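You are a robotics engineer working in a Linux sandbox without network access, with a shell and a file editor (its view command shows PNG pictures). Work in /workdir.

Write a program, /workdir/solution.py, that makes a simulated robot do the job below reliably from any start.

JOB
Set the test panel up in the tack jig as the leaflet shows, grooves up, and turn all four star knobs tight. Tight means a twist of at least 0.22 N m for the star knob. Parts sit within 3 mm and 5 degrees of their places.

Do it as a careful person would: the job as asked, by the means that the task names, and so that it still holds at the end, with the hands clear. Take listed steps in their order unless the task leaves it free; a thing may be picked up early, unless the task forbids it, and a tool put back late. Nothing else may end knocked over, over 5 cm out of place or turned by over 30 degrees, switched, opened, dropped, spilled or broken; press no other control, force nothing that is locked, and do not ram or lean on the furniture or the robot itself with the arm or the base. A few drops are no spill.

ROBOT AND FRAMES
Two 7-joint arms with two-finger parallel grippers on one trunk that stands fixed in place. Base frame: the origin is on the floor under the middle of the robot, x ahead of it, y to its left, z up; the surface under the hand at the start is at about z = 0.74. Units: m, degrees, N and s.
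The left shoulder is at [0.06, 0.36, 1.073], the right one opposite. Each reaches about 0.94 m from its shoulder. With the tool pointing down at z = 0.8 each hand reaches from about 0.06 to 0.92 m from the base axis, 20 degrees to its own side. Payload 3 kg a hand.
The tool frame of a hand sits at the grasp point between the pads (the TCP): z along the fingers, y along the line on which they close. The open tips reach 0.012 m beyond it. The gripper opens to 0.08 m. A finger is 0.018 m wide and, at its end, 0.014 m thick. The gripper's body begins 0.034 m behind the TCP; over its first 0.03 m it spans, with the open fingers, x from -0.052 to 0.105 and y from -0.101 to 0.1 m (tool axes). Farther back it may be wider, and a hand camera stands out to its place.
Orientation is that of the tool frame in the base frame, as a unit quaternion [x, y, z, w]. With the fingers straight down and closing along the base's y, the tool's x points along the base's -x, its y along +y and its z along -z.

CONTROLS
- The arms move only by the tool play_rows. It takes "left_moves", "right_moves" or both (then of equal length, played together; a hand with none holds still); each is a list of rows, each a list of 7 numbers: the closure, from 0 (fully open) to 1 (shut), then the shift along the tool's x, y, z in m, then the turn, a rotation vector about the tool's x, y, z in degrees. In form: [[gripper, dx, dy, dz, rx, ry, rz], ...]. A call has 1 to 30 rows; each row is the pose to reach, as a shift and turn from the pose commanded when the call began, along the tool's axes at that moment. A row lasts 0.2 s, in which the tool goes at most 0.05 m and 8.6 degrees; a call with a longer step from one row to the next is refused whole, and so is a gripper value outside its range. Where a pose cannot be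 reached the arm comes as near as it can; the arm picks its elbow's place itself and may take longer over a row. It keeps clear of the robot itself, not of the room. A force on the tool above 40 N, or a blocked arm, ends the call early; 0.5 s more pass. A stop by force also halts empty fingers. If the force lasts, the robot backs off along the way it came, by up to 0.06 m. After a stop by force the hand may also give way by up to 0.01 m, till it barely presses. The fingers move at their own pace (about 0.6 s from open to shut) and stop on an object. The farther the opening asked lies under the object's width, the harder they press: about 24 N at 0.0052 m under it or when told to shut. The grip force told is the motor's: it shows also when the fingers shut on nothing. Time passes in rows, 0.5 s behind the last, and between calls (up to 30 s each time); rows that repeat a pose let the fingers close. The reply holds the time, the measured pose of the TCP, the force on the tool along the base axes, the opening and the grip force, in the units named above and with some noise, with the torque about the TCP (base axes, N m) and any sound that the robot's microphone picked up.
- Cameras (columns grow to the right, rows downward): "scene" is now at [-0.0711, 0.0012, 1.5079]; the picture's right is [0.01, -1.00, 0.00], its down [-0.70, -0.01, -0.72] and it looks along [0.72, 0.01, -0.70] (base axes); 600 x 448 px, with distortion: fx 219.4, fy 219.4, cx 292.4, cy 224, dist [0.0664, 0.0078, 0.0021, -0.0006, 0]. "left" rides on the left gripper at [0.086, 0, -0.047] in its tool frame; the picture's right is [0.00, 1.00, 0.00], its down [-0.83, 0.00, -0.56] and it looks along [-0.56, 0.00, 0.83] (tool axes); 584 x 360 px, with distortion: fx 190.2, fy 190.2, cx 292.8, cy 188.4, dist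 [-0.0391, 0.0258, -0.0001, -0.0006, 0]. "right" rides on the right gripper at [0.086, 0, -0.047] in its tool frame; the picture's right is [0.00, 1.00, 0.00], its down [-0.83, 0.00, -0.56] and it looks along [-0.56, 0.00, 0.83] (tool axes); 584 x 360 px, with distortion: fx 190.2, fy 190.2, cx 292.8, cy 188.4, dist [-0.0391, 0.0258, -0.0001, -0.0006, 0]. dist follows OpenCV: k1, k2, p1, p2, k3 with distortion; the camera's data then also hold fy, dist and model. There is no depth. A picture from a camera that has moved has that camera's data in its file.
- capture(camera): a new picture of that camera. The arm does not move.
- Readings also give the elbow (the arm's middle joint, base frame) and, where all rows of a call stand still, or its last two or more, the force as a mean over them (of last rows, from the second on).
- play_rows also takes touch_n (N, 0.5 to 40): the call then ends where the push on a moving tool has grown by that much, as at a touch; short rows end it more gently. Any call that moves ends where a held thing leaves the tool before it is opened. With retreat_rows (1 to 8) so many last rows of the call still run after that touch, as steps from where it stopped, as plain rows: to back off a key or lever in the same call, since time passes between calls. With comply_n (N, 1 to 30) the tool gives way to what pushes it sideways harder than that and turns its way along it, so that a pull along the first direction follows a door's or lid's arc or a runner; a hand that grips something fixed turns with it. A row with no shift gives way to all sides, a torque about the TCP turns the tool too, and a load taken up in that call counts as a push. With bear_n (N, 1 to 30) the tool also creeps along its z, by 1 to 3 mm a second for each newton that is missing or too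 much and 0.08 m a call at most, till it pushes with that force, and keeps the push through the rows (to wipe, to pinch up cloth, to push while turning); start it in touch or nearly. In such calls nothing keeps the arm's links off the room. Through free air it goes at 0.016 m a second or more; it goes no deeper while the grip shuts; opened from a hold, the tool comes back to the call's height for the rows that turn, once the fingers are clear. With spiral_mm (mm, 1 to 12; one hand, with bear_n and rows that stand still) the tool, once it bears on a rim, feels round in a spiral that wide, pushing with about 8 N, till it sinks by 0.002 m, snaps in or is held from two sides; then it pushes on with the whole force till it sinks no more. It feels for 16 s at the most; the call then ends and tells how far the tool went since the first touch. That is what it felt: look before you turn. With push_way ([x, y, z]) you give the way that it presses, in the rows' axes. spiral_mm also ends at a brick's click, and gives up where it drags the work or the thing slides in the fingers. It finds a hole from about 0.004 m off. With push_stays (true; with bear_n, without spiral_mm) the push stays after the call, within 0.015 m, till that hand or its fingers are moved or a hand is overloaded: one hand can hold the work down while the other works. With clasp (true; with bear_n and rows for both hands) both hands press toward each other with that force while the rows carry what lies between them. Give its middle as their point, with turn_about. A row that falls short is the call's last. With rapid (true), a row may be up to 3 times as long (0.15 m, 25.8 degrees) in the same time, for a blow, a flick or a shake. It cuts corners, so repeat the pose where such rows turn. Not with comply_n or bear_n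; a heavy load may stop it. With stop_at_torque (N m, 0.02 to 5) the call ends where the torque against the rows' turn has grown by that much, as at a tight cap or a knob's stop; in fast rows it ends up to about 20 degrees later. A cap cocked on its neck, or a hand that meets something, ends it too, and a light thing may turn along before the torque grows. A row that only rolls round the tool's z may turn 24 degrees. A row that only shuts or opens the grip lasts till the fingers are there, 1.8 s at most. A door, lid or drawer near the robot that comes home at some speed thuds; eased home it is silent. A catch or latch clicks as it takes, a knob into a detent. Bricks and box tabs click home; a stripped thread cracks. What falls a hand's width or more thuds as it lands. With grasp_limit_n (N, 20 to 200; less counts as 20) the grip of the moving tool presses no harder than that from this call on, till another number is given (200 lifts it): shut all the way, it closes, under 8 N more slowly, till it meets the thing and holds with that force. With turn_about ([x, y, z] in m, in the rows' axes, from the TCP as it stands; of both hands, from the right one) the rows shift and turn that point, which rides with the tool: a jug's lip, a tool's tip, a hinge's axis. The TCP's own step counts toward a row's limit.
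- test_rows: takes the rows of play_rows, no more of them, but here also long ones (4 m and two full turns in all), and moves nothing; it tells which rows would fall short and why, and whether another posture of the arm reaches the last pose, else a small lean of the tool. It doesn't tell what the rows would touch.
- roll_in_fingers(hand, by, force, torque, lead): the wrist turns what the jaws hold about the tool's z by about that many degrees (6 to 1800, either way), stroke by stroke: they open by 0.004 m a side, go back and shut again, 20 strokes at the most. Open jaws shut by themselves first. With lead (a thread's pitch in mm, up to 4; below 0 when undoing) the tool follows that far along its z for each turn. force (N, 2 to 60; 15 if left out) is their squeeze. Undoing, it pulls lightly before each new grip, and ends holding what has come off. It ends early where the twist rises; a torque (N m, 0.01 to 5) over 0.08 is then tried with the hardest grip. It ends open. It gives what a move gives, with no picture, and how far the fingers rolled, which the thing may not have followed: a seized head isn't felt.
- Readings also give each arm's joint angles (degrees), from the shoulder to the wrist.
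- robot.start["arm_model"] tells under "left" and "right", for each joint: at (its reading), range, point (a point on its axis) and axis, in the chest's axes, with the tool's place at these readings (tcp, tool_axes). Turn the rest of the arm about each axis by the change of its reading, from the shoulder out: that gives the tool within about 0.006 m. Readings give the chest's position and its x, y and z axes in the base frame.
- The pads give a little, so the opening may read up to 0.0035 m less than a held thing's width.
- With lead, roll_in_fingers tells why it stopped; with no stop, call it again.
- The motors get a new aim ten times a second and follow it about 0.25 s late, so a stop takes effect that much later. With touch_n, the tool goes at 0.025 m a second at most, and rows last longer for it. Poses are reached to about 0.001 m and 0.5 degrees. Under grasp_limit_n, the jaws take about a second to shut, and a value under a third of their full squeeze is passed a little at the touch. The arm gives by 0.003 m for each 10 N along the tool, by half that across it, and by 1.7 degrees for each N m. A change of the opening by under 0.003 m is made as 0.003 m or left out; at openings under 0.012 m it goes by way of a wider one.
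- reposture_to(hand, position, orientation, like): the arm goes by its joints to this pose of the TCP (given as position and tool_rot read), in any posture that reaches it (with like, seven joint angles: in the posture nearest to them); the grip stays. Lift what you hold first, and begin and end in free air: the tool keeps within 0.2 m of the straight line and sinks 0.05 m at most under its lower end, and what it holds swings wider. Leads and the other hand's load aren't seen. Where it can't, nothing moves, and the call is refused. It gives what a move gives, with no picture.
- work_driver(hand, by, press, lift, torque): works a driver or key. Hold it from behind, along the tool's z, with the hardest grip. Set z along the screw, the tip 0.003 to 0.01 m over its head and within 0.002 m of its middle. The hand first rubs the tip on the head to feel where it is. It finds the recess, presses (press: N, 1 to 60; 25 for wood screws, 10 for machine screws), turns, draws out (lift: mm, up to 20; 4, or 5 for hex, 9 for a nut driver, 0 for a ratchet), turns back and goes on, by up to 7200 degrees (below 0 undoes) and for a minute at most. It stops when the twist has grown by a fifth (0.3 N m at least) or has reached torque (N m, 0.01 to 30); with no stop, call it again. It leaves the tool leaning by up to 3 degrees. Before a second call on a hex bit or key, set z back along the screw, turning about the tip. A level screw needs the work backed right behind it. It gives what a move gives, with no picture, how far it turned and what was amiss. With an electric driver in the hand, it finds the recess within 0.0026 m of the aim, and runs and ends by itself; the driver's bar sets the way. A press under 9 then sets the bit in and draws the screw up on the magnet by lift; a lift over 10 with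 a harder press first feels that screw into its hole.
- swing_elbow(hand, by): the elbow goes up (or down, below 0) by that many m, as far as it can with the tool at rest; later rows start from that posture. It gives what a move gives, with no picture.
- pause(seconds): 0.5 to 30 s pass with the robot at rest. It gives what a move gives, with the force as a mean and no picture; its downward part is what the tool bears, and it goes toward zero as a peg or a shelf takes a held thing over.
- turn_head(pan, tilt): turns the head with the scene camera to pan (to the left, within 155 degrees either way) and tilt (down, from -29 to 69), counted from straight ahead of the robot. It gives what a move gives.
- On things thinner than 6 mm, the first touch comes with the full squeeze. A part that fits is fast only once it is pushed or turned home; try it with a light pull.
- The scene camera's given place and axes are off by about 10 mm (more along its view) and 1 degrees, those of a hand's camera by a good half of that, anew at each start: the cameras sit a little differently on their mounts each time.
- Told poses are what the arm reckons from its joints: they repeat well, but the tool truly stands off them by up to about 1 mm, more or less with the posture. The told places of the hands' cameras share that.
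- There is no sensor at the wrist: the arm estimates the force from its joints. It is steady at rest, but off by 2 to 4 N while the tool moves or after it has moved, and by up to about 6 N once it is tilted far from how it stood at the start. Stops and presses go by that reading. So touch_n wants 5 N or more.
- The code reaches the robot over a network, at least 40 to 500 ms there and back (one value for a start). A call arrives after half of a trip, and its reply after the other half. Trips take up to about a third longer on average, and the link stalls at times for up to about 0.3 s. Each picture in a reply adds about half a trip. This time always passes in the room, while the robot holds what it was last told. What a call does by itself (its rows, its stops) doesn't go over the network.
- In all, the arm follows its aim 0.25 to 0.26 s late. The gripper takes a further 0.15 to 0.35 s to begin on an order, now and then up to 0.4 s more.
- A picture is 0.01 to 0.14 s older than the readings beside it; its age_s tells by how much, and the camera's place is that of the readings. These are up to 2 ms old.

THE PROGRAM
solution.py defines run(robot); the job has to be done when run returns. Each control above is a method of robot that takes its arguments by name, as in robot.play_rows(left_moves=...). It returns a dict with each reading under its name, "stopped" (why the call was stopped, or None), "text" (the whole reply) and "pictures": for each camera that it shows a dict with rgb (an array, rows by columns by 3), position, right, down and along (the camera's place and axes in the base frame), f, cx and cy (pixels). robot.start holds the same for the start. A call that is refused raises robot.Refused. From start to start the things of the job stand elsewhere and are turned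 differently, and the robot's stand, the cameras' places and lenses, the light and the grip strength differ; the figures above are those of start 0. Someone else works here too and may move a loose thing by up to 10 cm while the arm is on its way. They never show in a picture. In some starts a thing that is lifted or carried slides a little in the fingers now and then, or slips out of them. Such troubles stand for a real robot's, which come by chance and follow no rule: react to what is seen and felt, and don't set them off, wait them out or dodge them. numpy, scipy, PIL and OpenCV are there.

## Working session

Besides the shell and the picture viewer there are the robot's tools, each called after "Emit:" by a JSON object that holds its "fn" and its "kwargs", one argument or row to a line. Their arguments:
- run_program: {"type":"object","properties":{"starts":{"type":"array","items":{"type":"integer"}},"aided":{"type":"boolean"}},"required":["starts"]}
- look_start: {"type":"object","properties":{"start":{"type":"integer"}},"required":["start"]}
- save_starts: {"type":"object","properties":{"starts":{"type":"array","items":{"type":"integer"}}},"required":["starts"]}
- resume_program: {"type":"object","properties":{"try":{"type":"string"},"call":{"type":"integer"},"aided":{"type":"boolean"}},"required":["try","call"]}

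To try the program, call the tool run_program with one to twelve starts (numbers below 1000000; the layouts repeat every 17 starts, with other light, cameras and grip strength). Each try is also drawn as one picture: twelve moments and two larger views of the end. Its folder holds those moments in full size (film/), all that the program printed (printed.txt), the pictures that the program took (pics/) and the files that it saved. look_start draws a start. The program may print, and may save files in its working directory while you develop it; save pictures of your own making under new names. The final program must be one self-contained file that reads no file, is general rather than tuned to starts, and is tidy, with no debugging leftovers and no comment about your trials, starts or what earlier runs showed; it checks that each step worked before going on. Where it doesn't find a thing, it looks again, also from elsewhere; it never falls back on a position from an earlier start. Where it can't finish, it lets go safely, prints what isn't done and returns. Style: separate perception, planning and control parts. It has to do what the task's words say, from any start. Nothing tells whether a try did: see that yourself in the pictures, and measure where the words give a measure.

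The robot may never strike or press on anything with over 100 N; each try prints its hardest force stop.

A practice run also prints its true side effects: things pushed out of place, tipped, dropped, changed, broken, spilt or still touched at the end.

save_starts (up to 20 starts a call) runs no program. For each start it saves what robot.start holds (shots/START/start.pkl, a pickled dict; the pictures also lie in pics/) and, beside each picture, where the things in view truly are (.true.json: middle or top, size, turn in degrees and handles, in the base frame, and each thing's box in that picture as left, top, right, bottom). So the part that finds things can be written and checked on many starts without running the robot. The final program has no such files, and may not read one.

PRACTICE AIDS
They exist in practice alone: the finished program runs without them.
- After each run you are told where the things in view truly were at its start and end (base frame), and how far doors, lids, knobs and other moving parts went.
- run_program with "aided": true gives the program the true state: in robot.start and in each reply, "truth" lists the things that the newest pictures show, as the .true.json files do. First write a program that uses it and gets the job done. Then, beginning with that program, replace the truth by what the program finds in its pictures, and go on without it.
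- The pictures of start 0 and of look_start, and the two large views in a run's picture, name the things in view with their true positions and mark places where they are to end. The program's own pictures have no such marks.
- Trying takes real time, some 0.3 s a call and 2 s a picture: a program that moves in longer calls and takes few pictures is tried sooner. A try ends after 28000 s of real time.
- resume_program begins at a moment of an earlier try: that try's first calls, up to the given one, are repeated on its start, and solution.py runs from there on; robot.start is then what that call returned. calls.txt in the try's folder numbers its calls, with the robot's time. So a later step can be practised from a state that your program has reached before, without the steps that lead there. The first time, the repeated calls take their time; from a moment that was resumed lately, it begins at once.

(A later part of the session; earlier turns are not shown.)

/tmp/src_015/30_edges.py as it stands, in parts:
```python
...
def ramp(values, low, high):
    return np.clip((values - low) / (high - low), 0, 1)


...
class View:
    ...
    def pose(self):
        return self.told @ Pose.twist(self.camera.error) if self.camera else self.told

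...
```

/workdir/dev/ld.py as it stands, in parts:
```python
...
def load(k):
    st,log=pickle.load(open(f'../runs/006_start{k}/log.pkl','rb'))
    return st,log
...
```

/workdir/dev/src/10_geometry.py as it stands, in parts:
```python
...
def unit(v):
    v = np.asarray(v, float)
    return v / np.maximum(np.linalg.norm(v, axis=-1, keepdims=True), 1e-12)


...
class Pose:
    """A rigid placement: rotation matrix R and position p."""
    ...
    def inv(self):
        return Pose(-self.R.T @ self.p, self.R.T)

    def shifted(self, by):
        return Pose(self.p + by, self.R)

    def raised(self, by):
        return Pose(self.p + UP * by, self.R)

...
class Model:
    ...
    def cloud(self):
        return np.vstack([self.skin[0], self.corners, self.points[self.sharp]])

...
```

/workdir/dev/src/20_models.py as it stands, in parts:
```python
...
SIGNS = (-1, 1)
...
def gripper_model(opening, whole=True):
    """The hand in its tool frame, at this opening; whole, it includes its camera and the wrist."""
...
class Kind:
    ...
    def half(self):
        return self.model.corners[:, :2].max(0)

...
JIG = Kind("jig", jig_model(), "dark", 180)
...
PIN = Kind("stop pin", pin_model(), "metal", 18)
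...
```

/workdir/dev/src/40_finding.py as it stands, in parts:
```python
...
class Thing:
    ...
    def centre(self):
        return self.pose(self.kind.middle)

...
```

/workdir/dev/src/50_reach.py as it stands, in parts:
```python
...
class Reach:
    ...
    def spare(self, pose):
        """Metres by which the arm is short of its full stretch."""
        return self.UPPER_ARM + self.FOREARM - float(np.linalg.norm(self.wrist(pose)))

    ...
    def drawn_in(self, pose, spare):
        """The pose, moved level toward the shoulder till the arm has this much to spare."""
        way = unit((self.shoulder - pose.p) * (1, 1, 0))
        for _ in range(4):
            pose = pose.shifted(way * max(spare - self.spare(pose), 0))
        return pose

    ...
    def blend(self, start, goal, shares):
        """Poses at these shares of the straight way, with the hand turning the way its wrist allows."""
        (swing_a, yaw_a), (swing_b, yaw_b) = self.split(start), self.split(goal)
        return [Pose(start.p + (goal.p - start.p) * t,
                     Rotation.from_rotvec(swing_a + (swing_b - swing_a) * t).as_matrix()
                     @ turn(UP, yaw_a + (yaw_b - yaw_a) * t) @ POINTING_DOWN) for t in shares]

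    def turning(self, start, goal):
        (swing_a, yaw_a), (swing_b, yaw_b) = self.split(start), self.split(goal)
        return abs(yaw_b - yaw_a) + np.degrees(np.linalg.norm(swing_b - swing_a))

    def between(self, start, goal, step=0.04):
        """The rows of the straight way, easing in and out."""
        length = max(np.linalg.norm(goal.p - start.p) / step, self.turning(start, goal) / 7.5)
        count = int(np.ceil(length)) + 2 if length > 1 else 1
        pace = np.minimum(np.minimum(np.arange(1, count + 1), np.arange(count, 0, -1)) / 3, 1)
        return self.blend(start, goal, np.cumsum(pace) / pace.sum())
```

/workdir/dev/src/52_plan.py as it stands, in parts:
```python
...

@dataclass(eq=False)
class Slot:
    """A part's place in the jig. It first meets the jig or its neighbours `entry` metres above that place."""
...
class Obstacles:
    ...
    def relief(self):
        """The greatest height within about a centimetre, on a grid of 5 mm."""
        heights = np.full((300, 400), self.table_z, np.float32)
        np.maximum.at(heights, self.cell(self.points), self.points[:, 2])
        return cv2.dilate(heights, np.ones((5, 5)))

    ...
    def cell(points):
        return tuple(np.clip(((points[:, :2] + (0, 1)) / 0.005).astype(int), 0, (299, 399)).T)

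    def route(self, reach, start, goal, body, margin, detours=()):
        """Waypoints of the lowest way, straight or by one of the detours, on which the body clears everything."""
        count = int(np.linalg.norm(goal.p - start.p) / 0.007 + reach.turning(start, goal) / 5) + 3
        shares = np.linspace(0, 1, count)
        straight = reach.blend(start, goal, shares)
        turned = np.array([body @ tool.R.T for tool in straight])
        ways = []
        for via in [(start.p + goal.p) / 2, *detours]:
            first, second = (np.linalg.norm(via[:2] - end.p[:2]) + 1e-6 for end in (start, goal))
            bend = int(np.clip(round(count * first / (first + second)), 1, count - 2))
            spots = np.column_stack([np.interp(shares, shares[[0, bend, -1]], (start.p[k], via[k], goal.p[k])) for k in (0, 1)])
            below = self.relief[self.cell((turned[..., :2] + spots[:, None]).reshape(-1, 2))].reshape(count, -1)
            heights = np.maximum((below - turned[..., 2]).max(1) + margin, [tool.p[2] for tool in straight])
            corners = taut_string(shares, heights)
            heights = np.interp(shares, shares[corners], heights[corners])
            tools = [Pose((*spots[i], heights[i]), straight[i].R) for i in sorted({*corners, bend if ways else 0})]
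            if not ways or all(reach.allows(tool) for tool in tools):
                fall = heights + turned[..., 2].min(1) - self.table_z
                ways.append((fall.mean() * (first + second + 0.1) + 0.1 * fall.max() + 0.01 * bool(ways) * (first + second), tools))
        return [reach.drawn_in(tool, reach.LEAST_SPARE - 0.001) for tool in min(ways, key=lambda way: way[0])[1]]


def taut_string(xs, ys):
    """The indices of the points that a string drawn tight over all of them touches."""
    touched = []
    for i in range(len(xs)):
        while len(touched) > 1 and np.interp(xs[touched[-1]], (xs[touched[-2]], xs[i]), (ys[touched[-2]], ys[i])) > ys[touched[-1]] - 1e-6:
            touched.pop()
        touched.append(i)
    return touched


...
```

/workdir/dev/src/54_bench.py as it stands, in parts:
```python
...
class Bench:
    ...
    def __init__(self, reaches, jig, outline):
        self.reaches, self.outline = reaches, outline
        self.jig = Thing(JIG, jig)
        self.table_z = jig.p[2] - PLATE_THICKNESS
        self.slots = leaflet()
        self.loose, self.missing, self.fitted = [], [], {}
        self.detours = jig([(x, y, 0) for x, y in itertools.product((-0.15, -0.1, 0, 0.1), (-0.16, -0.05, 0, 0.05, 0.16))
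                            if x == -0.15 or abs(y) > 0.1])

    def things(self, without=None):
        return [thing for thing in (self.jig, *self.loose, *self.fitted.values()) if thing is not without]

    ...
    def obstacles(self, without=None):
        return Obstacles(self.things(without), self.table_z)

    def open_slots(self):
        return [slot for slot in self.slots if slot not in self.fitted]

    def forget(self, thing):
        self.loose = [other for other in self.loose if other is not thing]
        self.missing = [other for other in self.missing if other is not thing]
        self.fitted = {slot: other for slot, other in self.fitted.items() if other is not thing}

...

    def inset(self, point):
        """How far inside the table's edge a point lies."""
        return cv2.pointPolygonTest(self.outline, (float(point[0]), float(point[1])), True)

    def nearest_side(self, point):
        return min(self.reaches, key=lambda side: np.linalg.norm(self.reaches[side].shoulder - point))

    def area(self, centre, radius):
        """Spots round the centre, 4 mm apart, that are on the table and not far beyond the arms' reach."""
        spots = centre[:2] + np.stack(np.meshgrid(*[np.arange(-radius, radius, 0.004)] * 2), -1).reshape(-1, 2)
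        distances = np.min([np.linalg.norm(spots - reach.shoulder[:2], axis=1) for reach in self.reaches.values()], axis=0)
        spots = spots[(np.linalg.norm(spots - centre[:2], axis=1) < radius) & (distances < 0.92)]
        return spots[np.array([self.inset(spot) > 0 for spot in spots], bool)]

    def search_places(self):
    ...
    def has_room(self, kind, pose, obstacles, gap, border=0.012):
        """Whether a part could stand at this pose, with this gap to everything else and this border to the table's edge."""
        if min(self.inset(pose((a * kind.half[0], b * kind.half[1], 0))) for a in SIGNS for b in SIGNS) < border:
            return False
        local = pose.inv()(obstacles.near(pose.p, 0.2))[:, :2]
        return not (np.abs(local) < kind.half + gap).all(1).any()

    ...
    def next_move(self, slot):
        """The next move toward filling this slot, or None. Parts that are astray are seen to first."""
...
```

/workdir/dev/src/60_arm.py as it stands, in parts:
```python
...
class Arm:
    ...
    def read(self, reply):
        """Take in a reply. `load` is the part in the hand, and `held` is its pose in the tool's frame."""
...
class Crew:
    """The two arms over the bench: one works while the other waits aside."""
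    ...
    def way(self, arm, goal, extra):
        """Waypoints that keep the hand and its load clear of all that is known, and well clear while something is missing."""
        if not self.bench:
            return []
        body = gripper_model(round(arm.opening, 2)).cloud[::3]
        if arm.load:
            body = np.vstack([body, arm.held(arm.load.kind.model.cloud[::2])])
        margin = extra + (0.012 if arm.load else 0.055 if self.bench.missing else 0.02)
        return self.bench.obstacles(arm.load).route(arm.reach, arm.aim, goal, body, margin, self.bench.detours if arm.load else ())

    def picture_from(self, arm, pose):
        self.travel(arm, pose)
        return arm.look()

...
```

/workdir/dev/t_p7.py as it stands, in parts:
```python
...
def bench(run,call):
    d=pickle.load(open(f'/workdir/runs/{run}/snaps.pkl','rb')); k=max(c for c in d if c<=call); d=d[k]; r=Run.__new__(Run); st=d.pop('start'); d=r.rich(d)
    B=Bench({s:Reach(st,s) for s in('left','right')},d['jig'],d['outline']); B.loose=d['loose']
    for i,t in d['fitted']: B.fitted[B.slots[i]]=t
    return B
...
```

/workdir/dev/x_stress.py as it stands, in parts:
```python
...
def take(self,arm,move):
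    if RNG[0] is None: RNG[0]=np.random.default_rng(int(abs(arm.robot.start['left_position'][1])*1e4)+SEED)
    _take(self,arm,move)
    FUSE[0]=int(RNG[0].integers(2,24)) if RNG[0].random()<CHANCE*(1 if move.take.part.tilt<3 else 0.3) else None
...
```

```bash
cd /workdir/dev; cp -r src old/src_024; python - <<'E'
s=open('src/52_plan.py').read()
old=s[s.index('    def route(self'):s.index('def taut_string')]
new='''    def route(self, reach, start, goal, body, margin, detours=(), peril=lambda spots, fall: 0.0):
        """Waypoints of the way, straight or by a detour's places, on which the body clears everything and hangs lowest."""
        count = int((np.linalg.norm(goal.p - start.p) + 0.2 * bool(detours)) / 0.007 + reach.turning(start, goal) / 5) + 3
        steps = np.arange(count)
        turns = np.array([tool.R for tool in reach.blend(start, goal, steps / (count - 1))])
        bodies, ways = (body @ turns.transpose(0, 2, 1)).astype(np.float32), []
        for places in [(), *detours]:
            corners = np.array([start.p, *places, goal.p])[:, :2]
            along = np.append(0, np.cumsum(np.linalg.norm(np.diff(corners, axis=0), axis=1) + 1e-6))
            bends = np.rint(along / along[-1] * (count - 1)).astype(int)
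            if np.diff(bends).min() < 2 or along[-1] > 0.009 * count:
                continue
            spots = np.column_stack([np.interp(steps, bends, corners[:, k]) for k in (0, 1)])
            turned = np.minimum(steps * (count - 1) // bends[max(len(places), 1)], count - 1)
            below = self.relief[self.cell(bodies[turned, :, :2] + spots[:, None].astype(np.float32))]
            heights = np.maximum((below - bodies[turned, :, 2]).max(1) + margin, min(start.p[2], goal.p[2]))
            heights[[0, -1]] = np.maximum(heights[[0, -1]], (start.p[2], goal.p[2]))
            stops = sorted({a + i for a, b in zip(bends, bends[1:]) for i in taut_string(heights[a:b + 1])})
            path = np.column_stack([spots, np.interp(steps, stops, heights[stops])])
            fall = path[:, 2] + bodies[turned, :, 2].min(1) - self.table_z
            lengths = np.linalg.norm(np.gradient(path, axis=0), axis=1) + 0.03 * np.isin(steps, stops)
            cost = lengths @ ((fall + 0.01) * (1 + peril(spots, fall)))
            ways.append((cost, bool(places), [Pose(path[i], turns[turned[i]]) for i in stops]))
        tools = next(tools for _, bent, tools in sorted(ways, key=lambda way: way[0]) if not bent or all(map(reach.allows, tools)))
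        return [reach.drawn_in(tool, reach.LEAST_SPARE - 0.001) for tool in tools]


'''
s=s.replace(old,new)
old=s[s.index('def taut_string'):s.index('@dataclass(eq=False)\nclass Stand')]
new='''def taut_string(heights):
    """The indices at which a string drawn tight over these evenly spaced heights bends, with its two ends."""
    bends = []
    for i, height in enumerate(heights):
        while len(bends) > 1 and np.interp(bends[-1], (bends[-2], i), (heights[bends[-2]], height)) > heights[bends[-1]] - 0.001:
            bends.pop()
        bends.append(i)
    return bends


'''
s=s.replace(old,new)
s=s.replace('''        return tuple(np.clip(((points[:, :2] + (0, 1)) / 0.005).astype(int), 0, (299, 399)).T)
''','''        return np.clip(points[..., 0] * 200, 0, 299).astype(int), np.clip(points[..., 1] * 200 + 200, 0, 399).astype(int)
''')
open('src/52_plan.py','w').write(s)

s=open('src/54_bench.py').read()
s=s.replace('''        self.reaches, self.outline = reaches, outline
''','''        self.reaches, self.outline = reaches, outline
        self.table_edges = ConvexHull(outline.reshape(-1, 2)).equations
''')
old=s[s.index('        self.detours = jig('):s.index('    def things(self')]
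s=s.replace(old,'\n')
old=s[s.index('    def inset(self'):s.index('    def nearest_side')]
new='''    def inset(self, spots):
        """How far inside the table's edge the spots lie."""
        return -(spots[..., :2] @ self.table_edges[:, :2].T + self.table_edges[:, 2]).max(-1)

    def remoteness(self, spots):
        """How far the spots are, on the level, from the nearer shoulder."""
        return np.min([np.linalg.norm(spots[..., :2] - reach.shoulder[:2], axis=-1) for reach in self.reaches.values()], axis=0)

    def peril(self, spots, fall):
        """How bad it is to lose a part from this height over these spots: it may leave the table or the reach, or hit the jig."""
        room = np.minimum(self.inset(spots), 0.88 - self.remoteness(spots))
        over_jig = (np.abs((spots - self.jig.pose.p[:2]) @ self.jig.pose.R[:2, :2]) < JIG.half).all(1)
        return 2 * ramp(room / (0.03 + 1.5 * fall), 1, 0) + 0.7 * over_jig

    def detours(self, start, goal):
        """Lists of places by which a load may go round the jig's studs and come to its goal square on."""
        jig = self.jig.pose
        firsts = [*jig([(x, y, 0) for x in (-0.16, 0, 0.1) for y in (-0.22, -0.14, 0.14, 0.22)]), (start + goal) / 2]
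        lasts = [goal + jig.R @ (x, y, 0) for x, y in ((-0.11, 0), (-0.16, 0), (-0.05, 0), (0.03, 0), (0, 0.06), (0, -0.06))]
        lasts += [goal + unit(start - goal) * 0.07]
        return [(place,) for place in firsts + lasts] + list(itertools.product(firsts, lasts))

'''
s=s.replace(old,new)
s=s.replace('''        distances = np.min([np.linalg.norm(spots - reach.shoulder[:2], axis=1) for reach in self.reaches.values()], axis=0)
        spots = spots[(np.linalg.norm(spots - centre[:2], axis=1) < radius) & (distances < 0.92)]
        return spots[np.array([self.inset(spot) > 0 for spot in spots], bool)]
''','''        return spots[(np.linalg.norm(spots - centre[:2], axis=1) < radius) & (self.remoteness(spots) < 0.92) & (self.inset(spots) > 0)]
''')
s=s.replace('''        if min(self.inset(pose((a * kind.half[0], b * kind.half[1], 0))) for a in SIGNS for b in SIGNS) < border:
''','''        if self.inset(pose([(a * kind.half[0], b * kind.half[1], 0) for a in SIGNS for b in SIGNS])).min() < border:
''')
open('src/54_bench.py','w').write(s)

s=open('src/60_arm.py').read()
old=s[s.index('        body = gripper_model(round(arm.opening, 2))'):s.index('    def picture_from')]
new='''        bench, body = self.bench, gripper_model(round(arm.opening, 2)).cloud[::3]
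        if not arm.load:
            return bench.obstacles().route(arm.reach, arm.aim, goal, body, extra + (0.055 if bench.missing else 0.02))
        body = np.vstack([body[body[:, 2] > -0.11], arm.held(arm.load.kind.model.cloud[::2])])
        return bench.obstacles(arm.load).route(arm.reach, arm.aim, goal, body, extra + 0.012, bench.detours(arm.aim.p, goal.p), bench.peril)

'''
s=s.replace(old,new)
open('src/60_arm.py','w').write(s)
E
cat > t_r1.py <<'E'
# routes with load, dry run; draws them
from t_p7 import *
class A: pass
B=bench(sys.argv[1],40); C=Crew.__new__(Crew); C.bench=B
im=np.full((560,1100,3),255,np.uint8)
def px(p): return (int(550-p[1]*1000),int(1040-p[0]*1000))
for t in B.things():
    for q in t.pose(t.kind.model.cloud)[::2]: im[px(q)[1],px(q)[0]]=(150,150,150) if q[2]<0.8 else 0
cv2.polylines(im,[np.array([px(p) for p in B.outline.reshape(-1,2)])],True,(0,0,0))
while B.open_slots():
    slot=B.open_slots()[0]; m=B.next_move(slot)
    if isinstance(m,Transfer):
        a=A(); a.reach=B.reaches[m.side]; a.opening=m.grip.width; a.load=m.thing; a.held=m.grip.tool.inv(); a.aim=m.take.tool.raised(0.02)
        if m.slot:
            early=(B.jig.pose.inv()@m.leave.part).p[2]-slot.place.p[2]; goal=m.leave.tool.raised(slot.entry-early+0.008+0.04*(slot.kind is PIN))
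        else: goal=m.leave.tool.raised(0.012)
        t0=time.time(); w=C.way(a,goal,0); dt=time.time()-t0
        rows=[]; s=a.aim
        for g in [*w,goal]: rows+=a.reach.between(s,g,0.025); s=g
        f=np.array([(r@a.held)(m.thing.kind.model.corners)[:,2].min()-B.table_z for r in rows])
        print(f"{str(slot)[4:]:24} {'fit' if m.slot else 'mov'} {m.side[0]} rows {len(rows)} stops {len(w)} fall mean {f.mean()*1000:.0f} max {f.max()*1000:.0f} minspare {min(a.reach.spare(r) for r in rows)*1000:.0f} {dt:.1f}s")
        for r,r2,h in zip(rows,rows[1:],f): cv2.line(im,px(r.p),px(r2.p),tuple(int(c) for c in cv2.applyColorMap(np.uint8([[min(h/0.12,1)*255]]),cv2.COLORMAP_JET)[0,0]),2)
    if isinstance(m,Drag): m.thing.pose=m.thing.pose.shifted(m.shifts[-1])
    elif m.slot: B.forget(m.thing); m.thing.pose=B.jig.pose@slot.place; B.fitted[slot]=m.thing
    else: m.thing.pose=m.leave.part
cv2.imwrite('/workdir/v/m.png',im)
E
cat lib.py | head -20; python t_r1.py 022_start40
```

```text
import glob,pickle,json,os
_here=os.path.dirname(os.path.abspath(__file__))
exec(open(_here+'/hdr.py').read())
for _f in sorted(glob.glob(_here+'/src/*.py')): exec(compile(open(_f).read(),_f,'exec'))
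def note(*a): pass
TOLD=Pose((0.0857,0,-0.0471),np.array([[0,-0.8264,-0.5631],[1,0,0],[0,-0.5631,0.8264]]))
_u,_s,_v=np.linalg.svd(TOLD.R);TOLD.R=_u@_v
def draw(view,sets=(),scale=3,crop=None,gain=1.3,flip=True,pts=()):
    im=cv2.resize(np.clip(view.rgb*gain,0,255).astype(np.uint8),None,fx=scale,fy=scale,interpolation=cv2.INTER_CUBIC)
    f=lambda p:tuple(np.round((p+0.5)*scale-0.5).astype(int))
    for e in sets:
        for k,p in enumerate(e.pixels):
            ok=hasattr(e,'offset') and e.weight[k]>0.1 and abs(e.offset[k])<1
            cv2.circle(im,f(p),1,(0,255,0) if ok else (255,0,0),-1)
    for p in pts: cv2.circle(im,f(p),1,(0,255,255),-1)
    if crop is not None:
        x0,y0,x1,y1=[int(c*scale) for c in crop]; im=im[max(y0,0):y1,max(x0,0):x1]
    return np.ascontiguousarray(im[::-1,::-1] if flip else im)
def save(ims,cols=2,name='m'):
    h=max(i.shape[0] for i in ims);w=max(i.shape[1] for i in ims)
far backing bar          fit l rows 46 stops 5 fall mean 26 max 47 minspare 30 1.0s
near backing bar         fit l rows 27 stops 5 fall mean 52 max 71 minspare 51 0.4s
far left run-off tab     fit l rows 31 stops 6 fall mean 41 max 49 minspare 6 0.5s
near left run-off tab    fit l rows 18 stops 3 fall mean 37 max 47 minspare 45 0.3s
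far right run-off tab    fit r rows 41 stops 6 fall mean 31 max 49 minspare 53 0.7s
near right run-off tab   fit r rows 9 stops 2 fall mean 33 max 47 minspare 29 0.2s
middle plank             fit l rows 26 stops 5 fall mean 57 max 80 minspare 29 0.5s
near sill plank          fit l rows 30 stops 7 fall mean 38 max 69 minspare 85 0.5s
far sill plank           fit l rows 29 stops 5 fall mean 55 max 69 minspare 8 0.5s
far left stop pin        mov r rows 25 stops 5 fall mean 26 max 38 minspare 96 0.5s
far left stop pin        fit l rows 21 stops 3 fall mean 72 max 85 minspare 28 0.6s
near left stop pin       fit r rows 32 stops 5 fall mean 41 max 85 minspare 65 0.7s
far right stop pin       fit r rows 42 stops 6 fall mean 58 max 90 minspare 16 0.7s
near right stop pin      fit r rows 31 stops 6 fall mean 41 max 85 minspare 115 0.6s
far clamp bar            mov r rows 53 stops 8 fall mean 17 max 32 minspare 37 1.1s
far clamp bar            fit l rows 48 stops 5 fall mean 57 max 107 minspare 20 1.0s
near clamp bar           fit r rows 23 stops 5 fall mean 81 max 107 minspare 30 0.5s
far left star knob       fit l rows 22 stops 3 fall mean 85 max 107 minspare 22 0.7s
near left star knob      fit l rows 30 stops 5 fall mean 64 max 107 minspare 33 0.5s
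far right star knob      fit r rows 20 stops 2 fall mean 65 max 107 minspare 16 0.4s
near right star knob     fit r rows 13 stops 3 fall mean 70 max 107 minspare 102 0.2s
```

View /workdir/v/m.png

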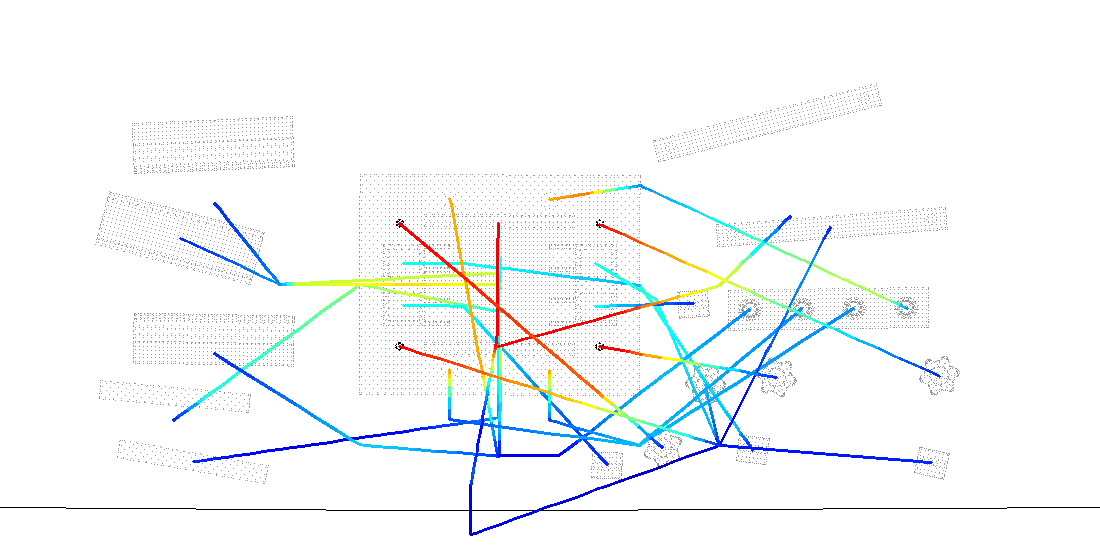

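```bash
cd /workdir/dev; wc -l src/*.py; cat src/54_bench.py
```

```text
   254 src/10_geometry.py
   144 src/20_models.py
   203 src/30_edges.py
   256 src/40_finding.py
   267 src/45_search.py
    69 src/47_held.py
   101 src/50_reach.py
   247 src/52_plan.py
   319 src/54_bench.py
   185 src/60_arm.py
   156 src/65_scout.py
   369 src/70_work.py
  2570 total
# ======================================================================
# Planning: what is where, and what to do next
# ======================================================================

HOVER = 0.085
THREAD_TRAVEL = 0.0075
TAKING_GAPS = (0.008, 0.005, 0.003)


@dataclass(eq=False)
class Transfer:
    """A part is taken up and left in a slot or, with no slot, on the table."""
    side: str
    thing: Thing
    grip: Grip
    take: Stand
    leave: Stand
    slot: Slot = None

    @property
    def cost(self):
        return self.grip.cost + self.take.cost + self.leave.cost


@dataclass(eq=False)
class Drag:
    """The finger tips bear on a long part and go by these shifts; it slides along or, if it isn't upright, rolls over."""
    side: str
    thing: Thing
    press: Grip
    shifts: list


def alike(kind, pose):
    """The (pose, cost) options that all look like the part at this pose."""
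    return [(pose @ symmetry, 0.0) for symmetry in kind.symmetries]


@contextmanager
def supposing(thing, pose):
    """For planning ahead: the thing is at this pose for the time being."""
    before, thing.pose = thing.pose, pose
    try:
        yield
    finally:
        thing.pose = before


class Bench:
    """What is known of the table: the jig, the loose things, the parts in their slots and those that are missing."""

    def __init__(self, reaches, jig, outline):
        self.reaches, self.outline = reaches, outline
        self.table_edges = ConvexHull(outline.reshape(-1, 2)).equations
        self.jig = Thing(JIG, jig)
        self.table_z = jig.p[2] - PLATE_THICKNESS
        self.slots = leaflet()
        self.loose, self.missing, self.fitted = [], [], {}

    def things(self, without=None):
        return [thing for thing in (self.jig, *self.loose, *self.fitted.values()) if thing is not without]

    def bodies(self, without=None):
        return [thing.body for thing in self.things(without)]

    def obstacles(self, without=None):
        return Obstacles(self.things(without), self.table_z)

    def open_slots(self):
        return [slot for slot in self.slots if slot not in self.fitted]

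    def forget(self, thing):
        self.loose = [other for other in self.loose if other is not thing]
        self.missing = [other for other in self.missing if other is not thing]
        self.fitted = {slot: other for slot, other in self.fitted.items() if other is not thing}

    def doubt(self, thing):
        """Book a thing as missing; its pose then only tells where to look first."""
        self.forget(thing)
        self.missing.append(thing)

    def enter(self, thing):
        """Book a thing that has been found: in an open slot if it sits there, else as loose."""
        for slot in self.open_slots():
            place = self.jig.pose @ slot.place
            rise = np.clip(thing.pose.p[2] - place.p[2], 0, THREAD_TRAVEL) * (slot.kind is KNOB)
            place = Pose(place.p + UP * rise, thing.pose.R if slot.kind is KNOB and thing.is_upright else place.R)
            if slot.kind is thing.kind and thing.distance_to(place) < 0.0035:
                self.fitted[slot] = Thing(slot.kind, place)
                return
        self.loose.append(thing)

    def is_astray(self, thing):
        """Whether a loose part has fallen over, or lies on the jig or on something else."""
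        on_jig = (np.abs(self.jig.pose.inv()(thing.pose(thing.kind.model.cloud))[:, :2]) < JIG.half - 0.003).all(1).any()
        return thing.kind is not RACK and (on_jig or not thing.is_upright or thing.pose.p[2] > self.table_z + 0.007)

    def inset(self, spots):
        """How far inside the table's edge the spots lie."""
        return -(spots[..., :2] @ self.table_edges[:, :2].T + self.table_edges[:, 2]).max(-1)

    def remoteness(self, spots):
        """How far the spots are, on the level, from the nearer shoulder."""
        return np.min([np.linalg.norm(spots[..., :2] - reach.shoulder[:2], axis=-1) for reach in self.reaches.values()], axis=0)

    def peril(self, spots, fall):
        """How bad it is to lose a part from this height over these spots: it may leave the table or the reach, or hit the jig."""
        room = np.minimum(self.inset(spots), 0.88 - self.remoteness(spots))
        over_jig = (np.abs((spots - self.jig.pose.p[:2]) @ self.jig.pose.R[:2, :2]) < JIG.half).all(1)
        return 2 * ramp(room / (0.03 + 1.5 * fall), 1, 0) + 0.7 * over_jig

    def detours(self, start, goal):
        """Lists of places by which a load may go round the jig's studs and come to its goal square on."""
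        jig = self.jig.pose
        firsts = [*jig([(x, y, 0) for x in (-0.16, 0, 0.1) for y in (-0.22, -0.14, 0.14, 0.22)]), (start + goal) / 2]
        lasts = [goal + jig.R @ (x, y, 0) for x, y in ((-0.11, 0), (-0.16, 0), (-0.05, 0), (0.03, 0), (0, 0.06), (0, -0.06))]
        lasts += [goal + unit(start - goal) * 0.07]
        return [(place,) for place in firsts + lasts] + list(itertools.product(firsts, lasts))

    def nearest_side(self, point):
        return min(self.reaches, key=lambda side: np.linalg.norm(self.reaches[side].shoulder - point))

    def area(self, centre, radius):
        """Spots round the centre, 4 mm apart, that are on the table and not far beyond the arms' reach."""
        spots = centre[:2] + np.stack(np.meshgrid(*[np.arange(-radius, radius, 0.004)] * 2), -1).reshape(-1, 2)
        return spots[(np.linalg.norm(spots - centre[:2], axis=1) < radius) & (self.remoteness(spots) < 0.92) & (self.inset(spots) > 0)]

    def search_places(self):
        """Places from which, taken together, all of the table within reach can be seen closely."""
        return [self.jig.pose((x, y, 0)) for x in (-0.13, 0.07) for y in (-0.48, -0.25, 0, 0.23, 0.44)]

    def viewpoints(self, side, point):
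        """Tool poses from which the hand's camera sees a place from several sides, clear of the leaflet behind the jig."""
        reach, obstacles = self.reaches[side], self.obstacles()
        point = point - self.jig.pose.R[:, 0] * max(self.jig.pose.inv()(point)[0] - 0.085, 0)
        height = max(self.table_z + 0.135, obstacles.near(point, 0.06)[:, 2].max(initial=0) + 0.06)
        poses = [reach.drawn_in(hand_pose((*point[:2], height), reach.bearing(point) + reach.sign * yaw, lean), 0.02)
                 for yaw, lean in ((70, 0), (0, 10), (-90, 0), (-180, -20))]
        return [pose for pose in poses if reach.allows(pose)]

    def slot_options(self, slot):
        """The (pose, cost) at which a part may be let go in its slot; a pin may slide the last of the way alone."""
        place = self.jig.pose @ slot.place
        if slot.kind is PIN:
            return [((place @ Pose.flat(0, 0, 0, half + extra)).raised(up), 300 * up + abs(extra) / 20)
                    for half in (0, 180) for extra in (0, -4, 4) for up in (0, 0.004, 0.008, 0.011)]
        return alike(slot.kind, place.raised(THREAD_TRAVEL) if slot.kind is KNOB else place)

    def knob_stand(self, slot):
        """The arm and its stand for turning a knob that is on its stud, as upright as its reach allows."""
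        obstacles, options = self.obstacles(self.fitted[slot]), alike(KNOB, self.jig.pose @ slot.place)
        stands = [(grip, side, best_stand(reach, grip, options, obstacles, (0.009,), 0.05))
                  for grip in grips(KNOB) for side, reach in self.reaches.items()]
        return min((row for row in stands if row[2]), key=lambda row: 3 * row[0].cost + row[2].cost, default=(None,) * 3)[1:]

    def has_room(self, kind, pose, obstacles, gap, border=0.012):
        """Whether a part could stand at this pose, with this gap to everything else and this border to the table's edge."""
        if self.inset(pose([(a * kind.half[0], b * kind.half[1], 0) for a in SIGNS for b in SIGNS])).min() < border:
            return False
        local = pose.inv()(obstacles.near(pose.p, 0.2))[:, :2]
        return not (np.abs(local) < kind.half + gap).all(1).any()

    def free_spots(self, thing, sides, count):
        """Free poses on the table that these arms reach well: before the jig for both arms, beside it for one."""
        obstacles, spots = self.obstacles(thing), []
        wanted = (-0.17, 0) if len(sides) == 2 else (-0.06, self.reaches[sides[0]].sign * 0.27)
        offsets = sorted(itertools.product(np.arange(-0.2, 0.08, 0.015), np.arange(-0.51, 0.52, 0.03)),
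                         key=lambda offset: np.linalg.norm(np.subtract(offset, wanted)))
        for gap, offset in itertools.product((0.035, 0.02) if len(sides) == 2 else (0.06, 0.035, 0.02), offsets):
            pose = self.jig.pose @ Pose((*offset, -PLATE_THICKNESS))
            if (all(self.reaches[side].spare(hand_pose(pose.p + UP * 0.02)) > 0.03 for side in sides)
                    and all(np.linalg.norm(pose.p - spot.p) > 0.028 for spot in spots)
                    and self.has_room(thing.kind, pose, obstacles, gap, 0.012 if len(sides) == 2 else gap)):
                spots.append(pose)
                if len(spots) == count:
                    break
        return spots

    def next_move(self, slot):
        """The next move toward filling this slot, or None. Parts that are astray are seen to first."""
        for thing in sorted(filter(self.is_astray, self.loose), key=lambda thing: -thing.centre[2]):
            move = (thing.kind is slot.kind and thing.is_upright and self.fit([thing], slot)) or self.topple(thing) or self.tidy(thing)
            if move:
                return move
        things = [thing for thing in self.loose if thing.kind is slot.kind and thing.is_upright]
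        return (self.fit(things, slot) or self.relay(things, slot) or self.drag(things) or self.fit(things, slot, np.inf)
                or self.relay(things, slot, np.inf) or next(filter(None, map(self.tidy, things)), None))

    def fit(self, things, slot, limit=AWKWARD):
        move = self.transfer(things, self.slot_options(slot), slot)
        return move if move and move.cost < limit else None

    def transfer(self, things, options, slot=None):
        """The cheapest way to move one of these upright things to one of the (pose, cost) options, or None."""
        best = None
        for thing in things:
            obstacles = self.obstacles(thing)
            for grip, (side, reach) in itertools.product(sorted(grips(thing.kind), key=lambda grip: grip.cost), self.reaches.items()):
                if best and grip.cost >= best.cost:
                    break
                take = best_stand(reach, grip, alike(thing.kind, thing.pose), obstacles, TAKING_GAPS, HOVER)
                leave = take and best_stand(reach, grip, options, obstacles, (0.0025,) if slot else (0.005, 0.0025), 0.06)
                if leave and (best is None or grip.cost + take.cost + leave.cost < best.cost):
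                    best = Transfer(side, thing, grip, take, leave, slot)
        return best

    def relay(self, things, slot, limit=AWKWARD):
        """A move to a place from which either arm can take the part on to its slot."""
        for thing in sorted(things, key=lambda thing: np.linalg.norm(thing.pose.p - self.jig.pose.p)):
            for spot in self.free_spots(thing, tuple(self.reaches), 14):
                first = self.transfer([thing], alike(thing.kind, spot))
                with supposing(thing, first.leave.part if first else spot):
                    if first and self.fit([thing], slot, limit):
                        return first
        return None

    def lay_by(self, plan):
        """Stands at which the part of a transfer that has failed can be put down again."""
        options = [option for spot in self.free_spots(plan.thing, (plan.side,), 4) for option in alike(plan.thing.kind, spot)]
        aside = plan.slot and best_stand(self.reaches[plan.side], plan.grip, options, self.obstacles(plan.thing), (0.005,), 0.06)
        return [aside, plan.take] if aside else [plan.take]

    def tidy(self, thing, tilt_below=181):
        """A move that sets a part down on a free spot: upright, or else in a way that lets the next move right it further."""
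        poses = [thing.pose @ symmetry for symmetry in thing.kind.symmetries]
        takes = {grip: options for grip in pinches(thing.kind) if (options := slants(grip, poses, self.table_z))}
        for rest in sorted((rest for rest in thing.kind.rests if rest.tilt < tilt_below), key=lambda rest: rest.tilt):
            for move in itertools.islice(self.turnings(thing, takes, rest), 8):
                up = move.leave.part.R @ max((rest.R[2] @ s.R for s in thing.kind.symmetries), key=lambda v: v @ move.leave.part.R[2])
                with supposing(thing, move.leave.part.turned(np.cross(up, UP), np.degrees(np.arccos(min(up[2], 1))))):
                    thing.pose = thing.pose.raised(self.table_z - thing.pose(thing.kind.model.corners)[:, 2].min())
                    if rest.tilt < 3 or self.topple(thing) or self.tidy(thing, rest.tilt - 5):
                        return move
        return None

    def turnings(self, thing, takes, rest):
        """Moves, the best first, that leave a part in this rest at one free spot and yaw after another."""
        kind, obstacles, given = thing.kind, self.obstacles(thing), []
        spots = {side: self.free_spots(thing, (side,), 6) for side in self.reaches}
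        ways = [(grip.cost + options[0][1] + leaves[0][1] + extra, grip, leaves[0][0], leaves[0][1] + extra)
                for poses, extra in releases(kind, rest) for grip, options in takes.items() if (leaves := slants(grip, poses, 0))]
        ways.sort(key=lambda way: way[0])

        @lru_cache(maxsize=None)
        def take_with(grip, side):
            stand = best_stand(self.reaches[side], grip, takes[grip], obstacles, TAKING_GAPS, HOVER)
            return stand if stand and self.comes_down_clear(thing, grip, stand) else None

        while True:
            best = None
            for (least, grip, lying, cost), side in itertools.product(ways[:400], self.reaches):
                if best and least + 0.5 >= best.cost:
                    break
                if take_with(grip, side):
                    options = [(spot @ Pose.flat(0, 0, 0, yaw) @ lying, cost + 0.1 * rank)
                               for rank, spot in enumerate(spots[side]) for yaw in resting_yaws(kind, lying)]
                    options = [(pose, cost) for pose, cost in options if not any(
                        np.linalg.norm(pose.p - other.p) < 0.04 and pose.R[:, 2] @ other.R[:, 2] > 0.7 for other in given)]
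                    leave = best_stand(self.reaches[side], grip, options, obstacles, (0.006,), 0.06)
                    if leave and (best is None or grip.cost + take_with(grip, side).cost + leave.cost < best.cost):
                        best = Transfer(side, thing, grip, take_with(grip, side), leave)
            if best is None:
                return
            given.append(best.leave.part)
            yield best

    def comes_down_clear(self, thing, grip, stand):
        """Whether the open hand can sink to this stand past all overhangs, and shut with only its pads on the part."""
        if Obstacles([thing], self.table_z).clearance(stand.tool, grip.width + 0.005) < 0.0005:
            return False
        everything = self.obstacles()
        return all(everything.clearance(stand.tool.raised(rise), stand.opening) > 0.001 for rise in (0, 0.006, 0.012, 0.02, 0.03))

    def topple(self, thing):
        """A pull at the upper edge of a long part on its side or back, which rolls it a quarter turn toward upright."""
        kind, pose, corners = thing.kind, thing.pose, thing.pose(thing.kind.model.corners)
        if not kind.is_long or pose.tilt < 45 or abs(pose.R[2, 1]) > 0.03 or corners[:, 2].min() > self.table_z + 0.003:
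            return None
        obstacles, across = self.obstacles(thing), unit(np.cross(pose.R[:, 1], UP))
        for ahead in np.outer(SIGNS, across) if np.ptp(corners[:, 2]) > 0.75 * np.ptp(corners @ across) else ():
            rolled, shift = pose.turned(np.cross(UP, ahead), 90), ahead * 0.024
            footprint = Pose(thing.centre + shift, np.column_stack([ahead, np.cross(UP, ahead), UP]))
            if (rolled.tilt < pose.tilt or kind is CLAMP) and self.has_room(kind, footprint, obstacles, 0.006):
                for press, side in itertools.product(toppling_presses(kind, pose, ahead), self.reaches):
                    if all(self.bears(side, press, pose.shifted(v), obstacles) for v in (0, shift, shift - UP * 0.008)):
                        return Drag(side, thing, press, [shift])
        return None

    def bears(self, side, press, pose, obstacles):
        """Whether this arm can well bear on a part at this pose."""
        stand = best_stand(self.reaches[side], press, [(pose, 0.0)], obstacles, (0.0,), 0.05)
        return stand is not None and stand.cost < 2.5

    def drag(self, things):
        """A short slide over the table, lengthwise and then across, toward where a long part is easy to grip."""
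        slides = sorted(itertools.product(np.arange(-0.18, 0.181, 0.012), np.arange(-0.12, 0.121, 0.03)),
                        key=lambda v: abs(v[0]) + 1.5 * abs(v[1]))
        for limit, thing in itertools.product((0.3, 1.0, 2.5), [t for t in things if t.kind.is_long and not self.is_astray(t)]):
            obstacles, side = self.obstacles(thing), self.nearest_side(thing.pose.p)
            reach, grip = self.reaches[side], min(grips(thing.kind), key=lambda grip: grip.cost)

            def is_easy(shift):
                stand = best_stand(reach, grip, alike(thing.kind, thing.pose.shifted(shift)), obstacles, TAKING_GAPS[:1], HOVER)
                return stand and stand.cost < limit

            def bears(press, shift):
                return self.bears(side, press, thing.pose.shifted(shift), obstacles)

            usable = [press for press in presses(thing.kind) if bears(press, np.zeros(3))]
            for across, along in slides if usable and not is_easy(np.zeros(3)) else ():
                corner, end = thing.pose.R @ (0, along, 0), thing.pose.R @ (across, along, 0)
                way = [*np.linspace(np.zeros(3), corner, 5), *np.linspace(corner, end, 12)]
                if is_easy(end) and all(self.has_room(thing.kind, thing.pose.shifted(v), obstacles,
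                                                      min(0.006, np.linalg.norm(v) / 3 - 0.002)) for v in way[::-1]):
                    borne = {press: list(itertools.takewhile(lambda v: bears(press, v), way)) for press in usable}
                    press = max(usable, key=lambda press: len(borne[press]))
                    if len(borne[press]) == len(way) or len(borne[press]) > 5 and np.linalg.norm(borne[press][-1] - corner) > 0.025:
                        return Drag(side, thing, press, [corner, borne[press][-1]])
        return None
```

```bash
cd /workdir/dev; cat src/50_reach.py
```

```text
# ======================================================================
# Planning: what an arm can reach
# ======================================================================

MAX_OPENING = 0.08
POINTING_DOWN = np.diag([-1.0, 1.0, -1.0])


def reading_pose(reply, side):
    return Pose(reply[side + "_position"], Rotation.from_quat(reply[side + "_tool_rot"]).as_matrix())


def hand_pose(position, yaw=0.0, lean=0.0):
    """The tool pointing down, turned about the vertical, then leant about its closing line toward its camera."""
    return Pose(position, turn(UP, yaw) @ turn((0, 1, 0), -lean) @ POINTING_DOWN)


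class Reach:
    """The limits of one arm: how far its wrist gets from its shoulder, and how far its hand turns and bends."""

    UPPER_ARM, FOREARM, FOREARM_SKEW = 0.3266, 0.3928, 12.1
    LEAST_SPARE, LEAST_DIP = 0.006, -0.05
    WRIST_BEHIND_TOOL, WRIST_OFF_AXIS = 0.207, 0.088
    ROLL_RANGE = (-200.0, 114.0)

    def __init__(self, start, side):
        self.shoulder = np.array(start["chest position"]) + start["arm_model"][side]["point"][0]
        self.sign = 1 if side == "left" else -1
        self.failed = []

    def wrist(self, pose):
        """From the shoulder to the middle of the wrist."""
        axis = pose.R[:, 2]
        offset = pose.p - self.WRIST_BEHIND_TOOL * axis - self.shoulder
        return offset - self.WRIST_OFF_AXIS * unit(offset - axis * (offset @ axis))

    def spare(self, pose):
        """Metres by which the arm is short of its full stretch."""
        return self.UPPER_ARM + self.FOREARM - float(np.linalg.norm(self.wrist(pose)))

    def dip(self, pose):
        """The sine of the angle by which the tool points below the forearm's line; above it the wrist would flip over."""
        wrist = self.wrist(pose)
        length = np.linalg.norm(wrist)
        corner = np.arccos(np.clip((length ** 2 + self.FOREARM ** 2 - self.UPPER_ARM ** 2) / (2 * length * self.FOREARM), -1, 1))
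        slope = np.arcsin(wrist[2] / length) - corner - np.radians(self.FOREARM_SKEW)
        return float(pose.R[:, 2] @ (unit(wrist * (1, 1, 0)) * np.sin(slope) - UP * np.cos(slope)))

    def roll(self, pose):
        """About what the last joint reads at this pose, with the elbow up."""
        x, y, _ = (unit(self.wrist(pose)) - 0.5 * UP) @ pose.R
        centre = np.mean(self.ROLL_RANGE)
        return centre + wrap(-self.sign * np.degrees(np.arctan2(y, -x)) - centre)

    def split(self, pose):
        """The tool's orientation as a swing away from straight down and a yaw within the wrist's range."""
        axis = np.cross(-UP, pose.R[:, 2])
        swing = unit(axis) * np.arctan2(np.linalg.norm(axis), -pose.R[2, 2])
        yaw = Pose(R=Rotation.from_rotvec(-swing).as_matrix() @ pose.R @ POINTING_DOWN).yaw
        x, y, _ = self.wrist(pose)
        about = self.sign * self.roll(pose) + np.degrees(np.arctan2(y, x))
        return swing, about + wrap(yaw - about)

    def allows(self, pose):
        low, high = self.ROLL_RANGE
        return self.spare(pose) > self.LEAST_SPARE and low < self.roll(pose) < high and self.dip(pose) > self.LEAST_DIP

    def effort(self, pose):
        """A cost for standing at this pose: near the stretch, near the wrist's limits, or near where a move has failed."""
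        roll, leaning = self.roll(pose) - np.mean(self.ROLL_RANGE), 1 - pose.R[2, 2] ** 2
        offsets = [max(np.linalg.norm(pose.p - other.p) / 0.03, pose.angle_to(other) / 6) for other in self.failed]
        return (ramp(self.spare(pose), 0.035, 0.006) ** 2 + (0.3 + 2 * leaning) * (roll / 150) ** 4
                + ramp(self.dip(pose), 0.25, self.LEAST_DIP) + ramp(np.array(offsets), 2.5, 0.5).sum())

    def drawn_in(self, pose, spare):
        """The pose, moved level toward the shoulder till the arm has this much to spare."""
        way = unit((self.shoulder - pose.p) * (1, 1, 0))
        for _ in range(4):
            pose = pose.shifted(way * max(spare - self.spare(pose), 0))
        return pose

    def bearing(self, point):
        return float(np.degrees(np.arctan2(*(point - self.shoulder)[1::-1])))

    def blend(self, start, goal, shares):
        """Poses at these shares of the straight way, with the hand turning the way its wrist allows."""
        (swing_a, yaw_a), (swing_b, yaw_b) = self.split(start), self.split(goal)
        return [Pose(start.p + (goal.p - start.p) * t,
                     Rotation.from_rotvec(swing_a + (swing_b - swing_a) * t).as_matrix()
                     @ turn(UP, yaw_a + (yaw_b - yaw_a) * t) @ POINTING_DOWN) for t in shares]

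    def turning(self, start, goal):
        (swing_a, yaw_a), (swing_b, yaw_b) = self.split(start), self.split(goal)
        return abs(yaw_b - yaw_a) + np.degrees(np.linalg.norm(swing_b - swing_a))

    def between(self, start, goal, step=0.04):
        """The rows of the straight way, easing in and out."""
        length = max(np.linalg.norm(goal.p - start.p) / step, self.turning(start, goal) / 7.5)
        count = int(np.ceil(length)) + 2 if length > 1 else 1
        pace = np.minimum(np.minimum(np.arange(1, count + 1), np.arange(count, 0, -1)) / 3, 1)
        return self.blend(start, goal, np.cumsum(pace) / pace.sum())
```

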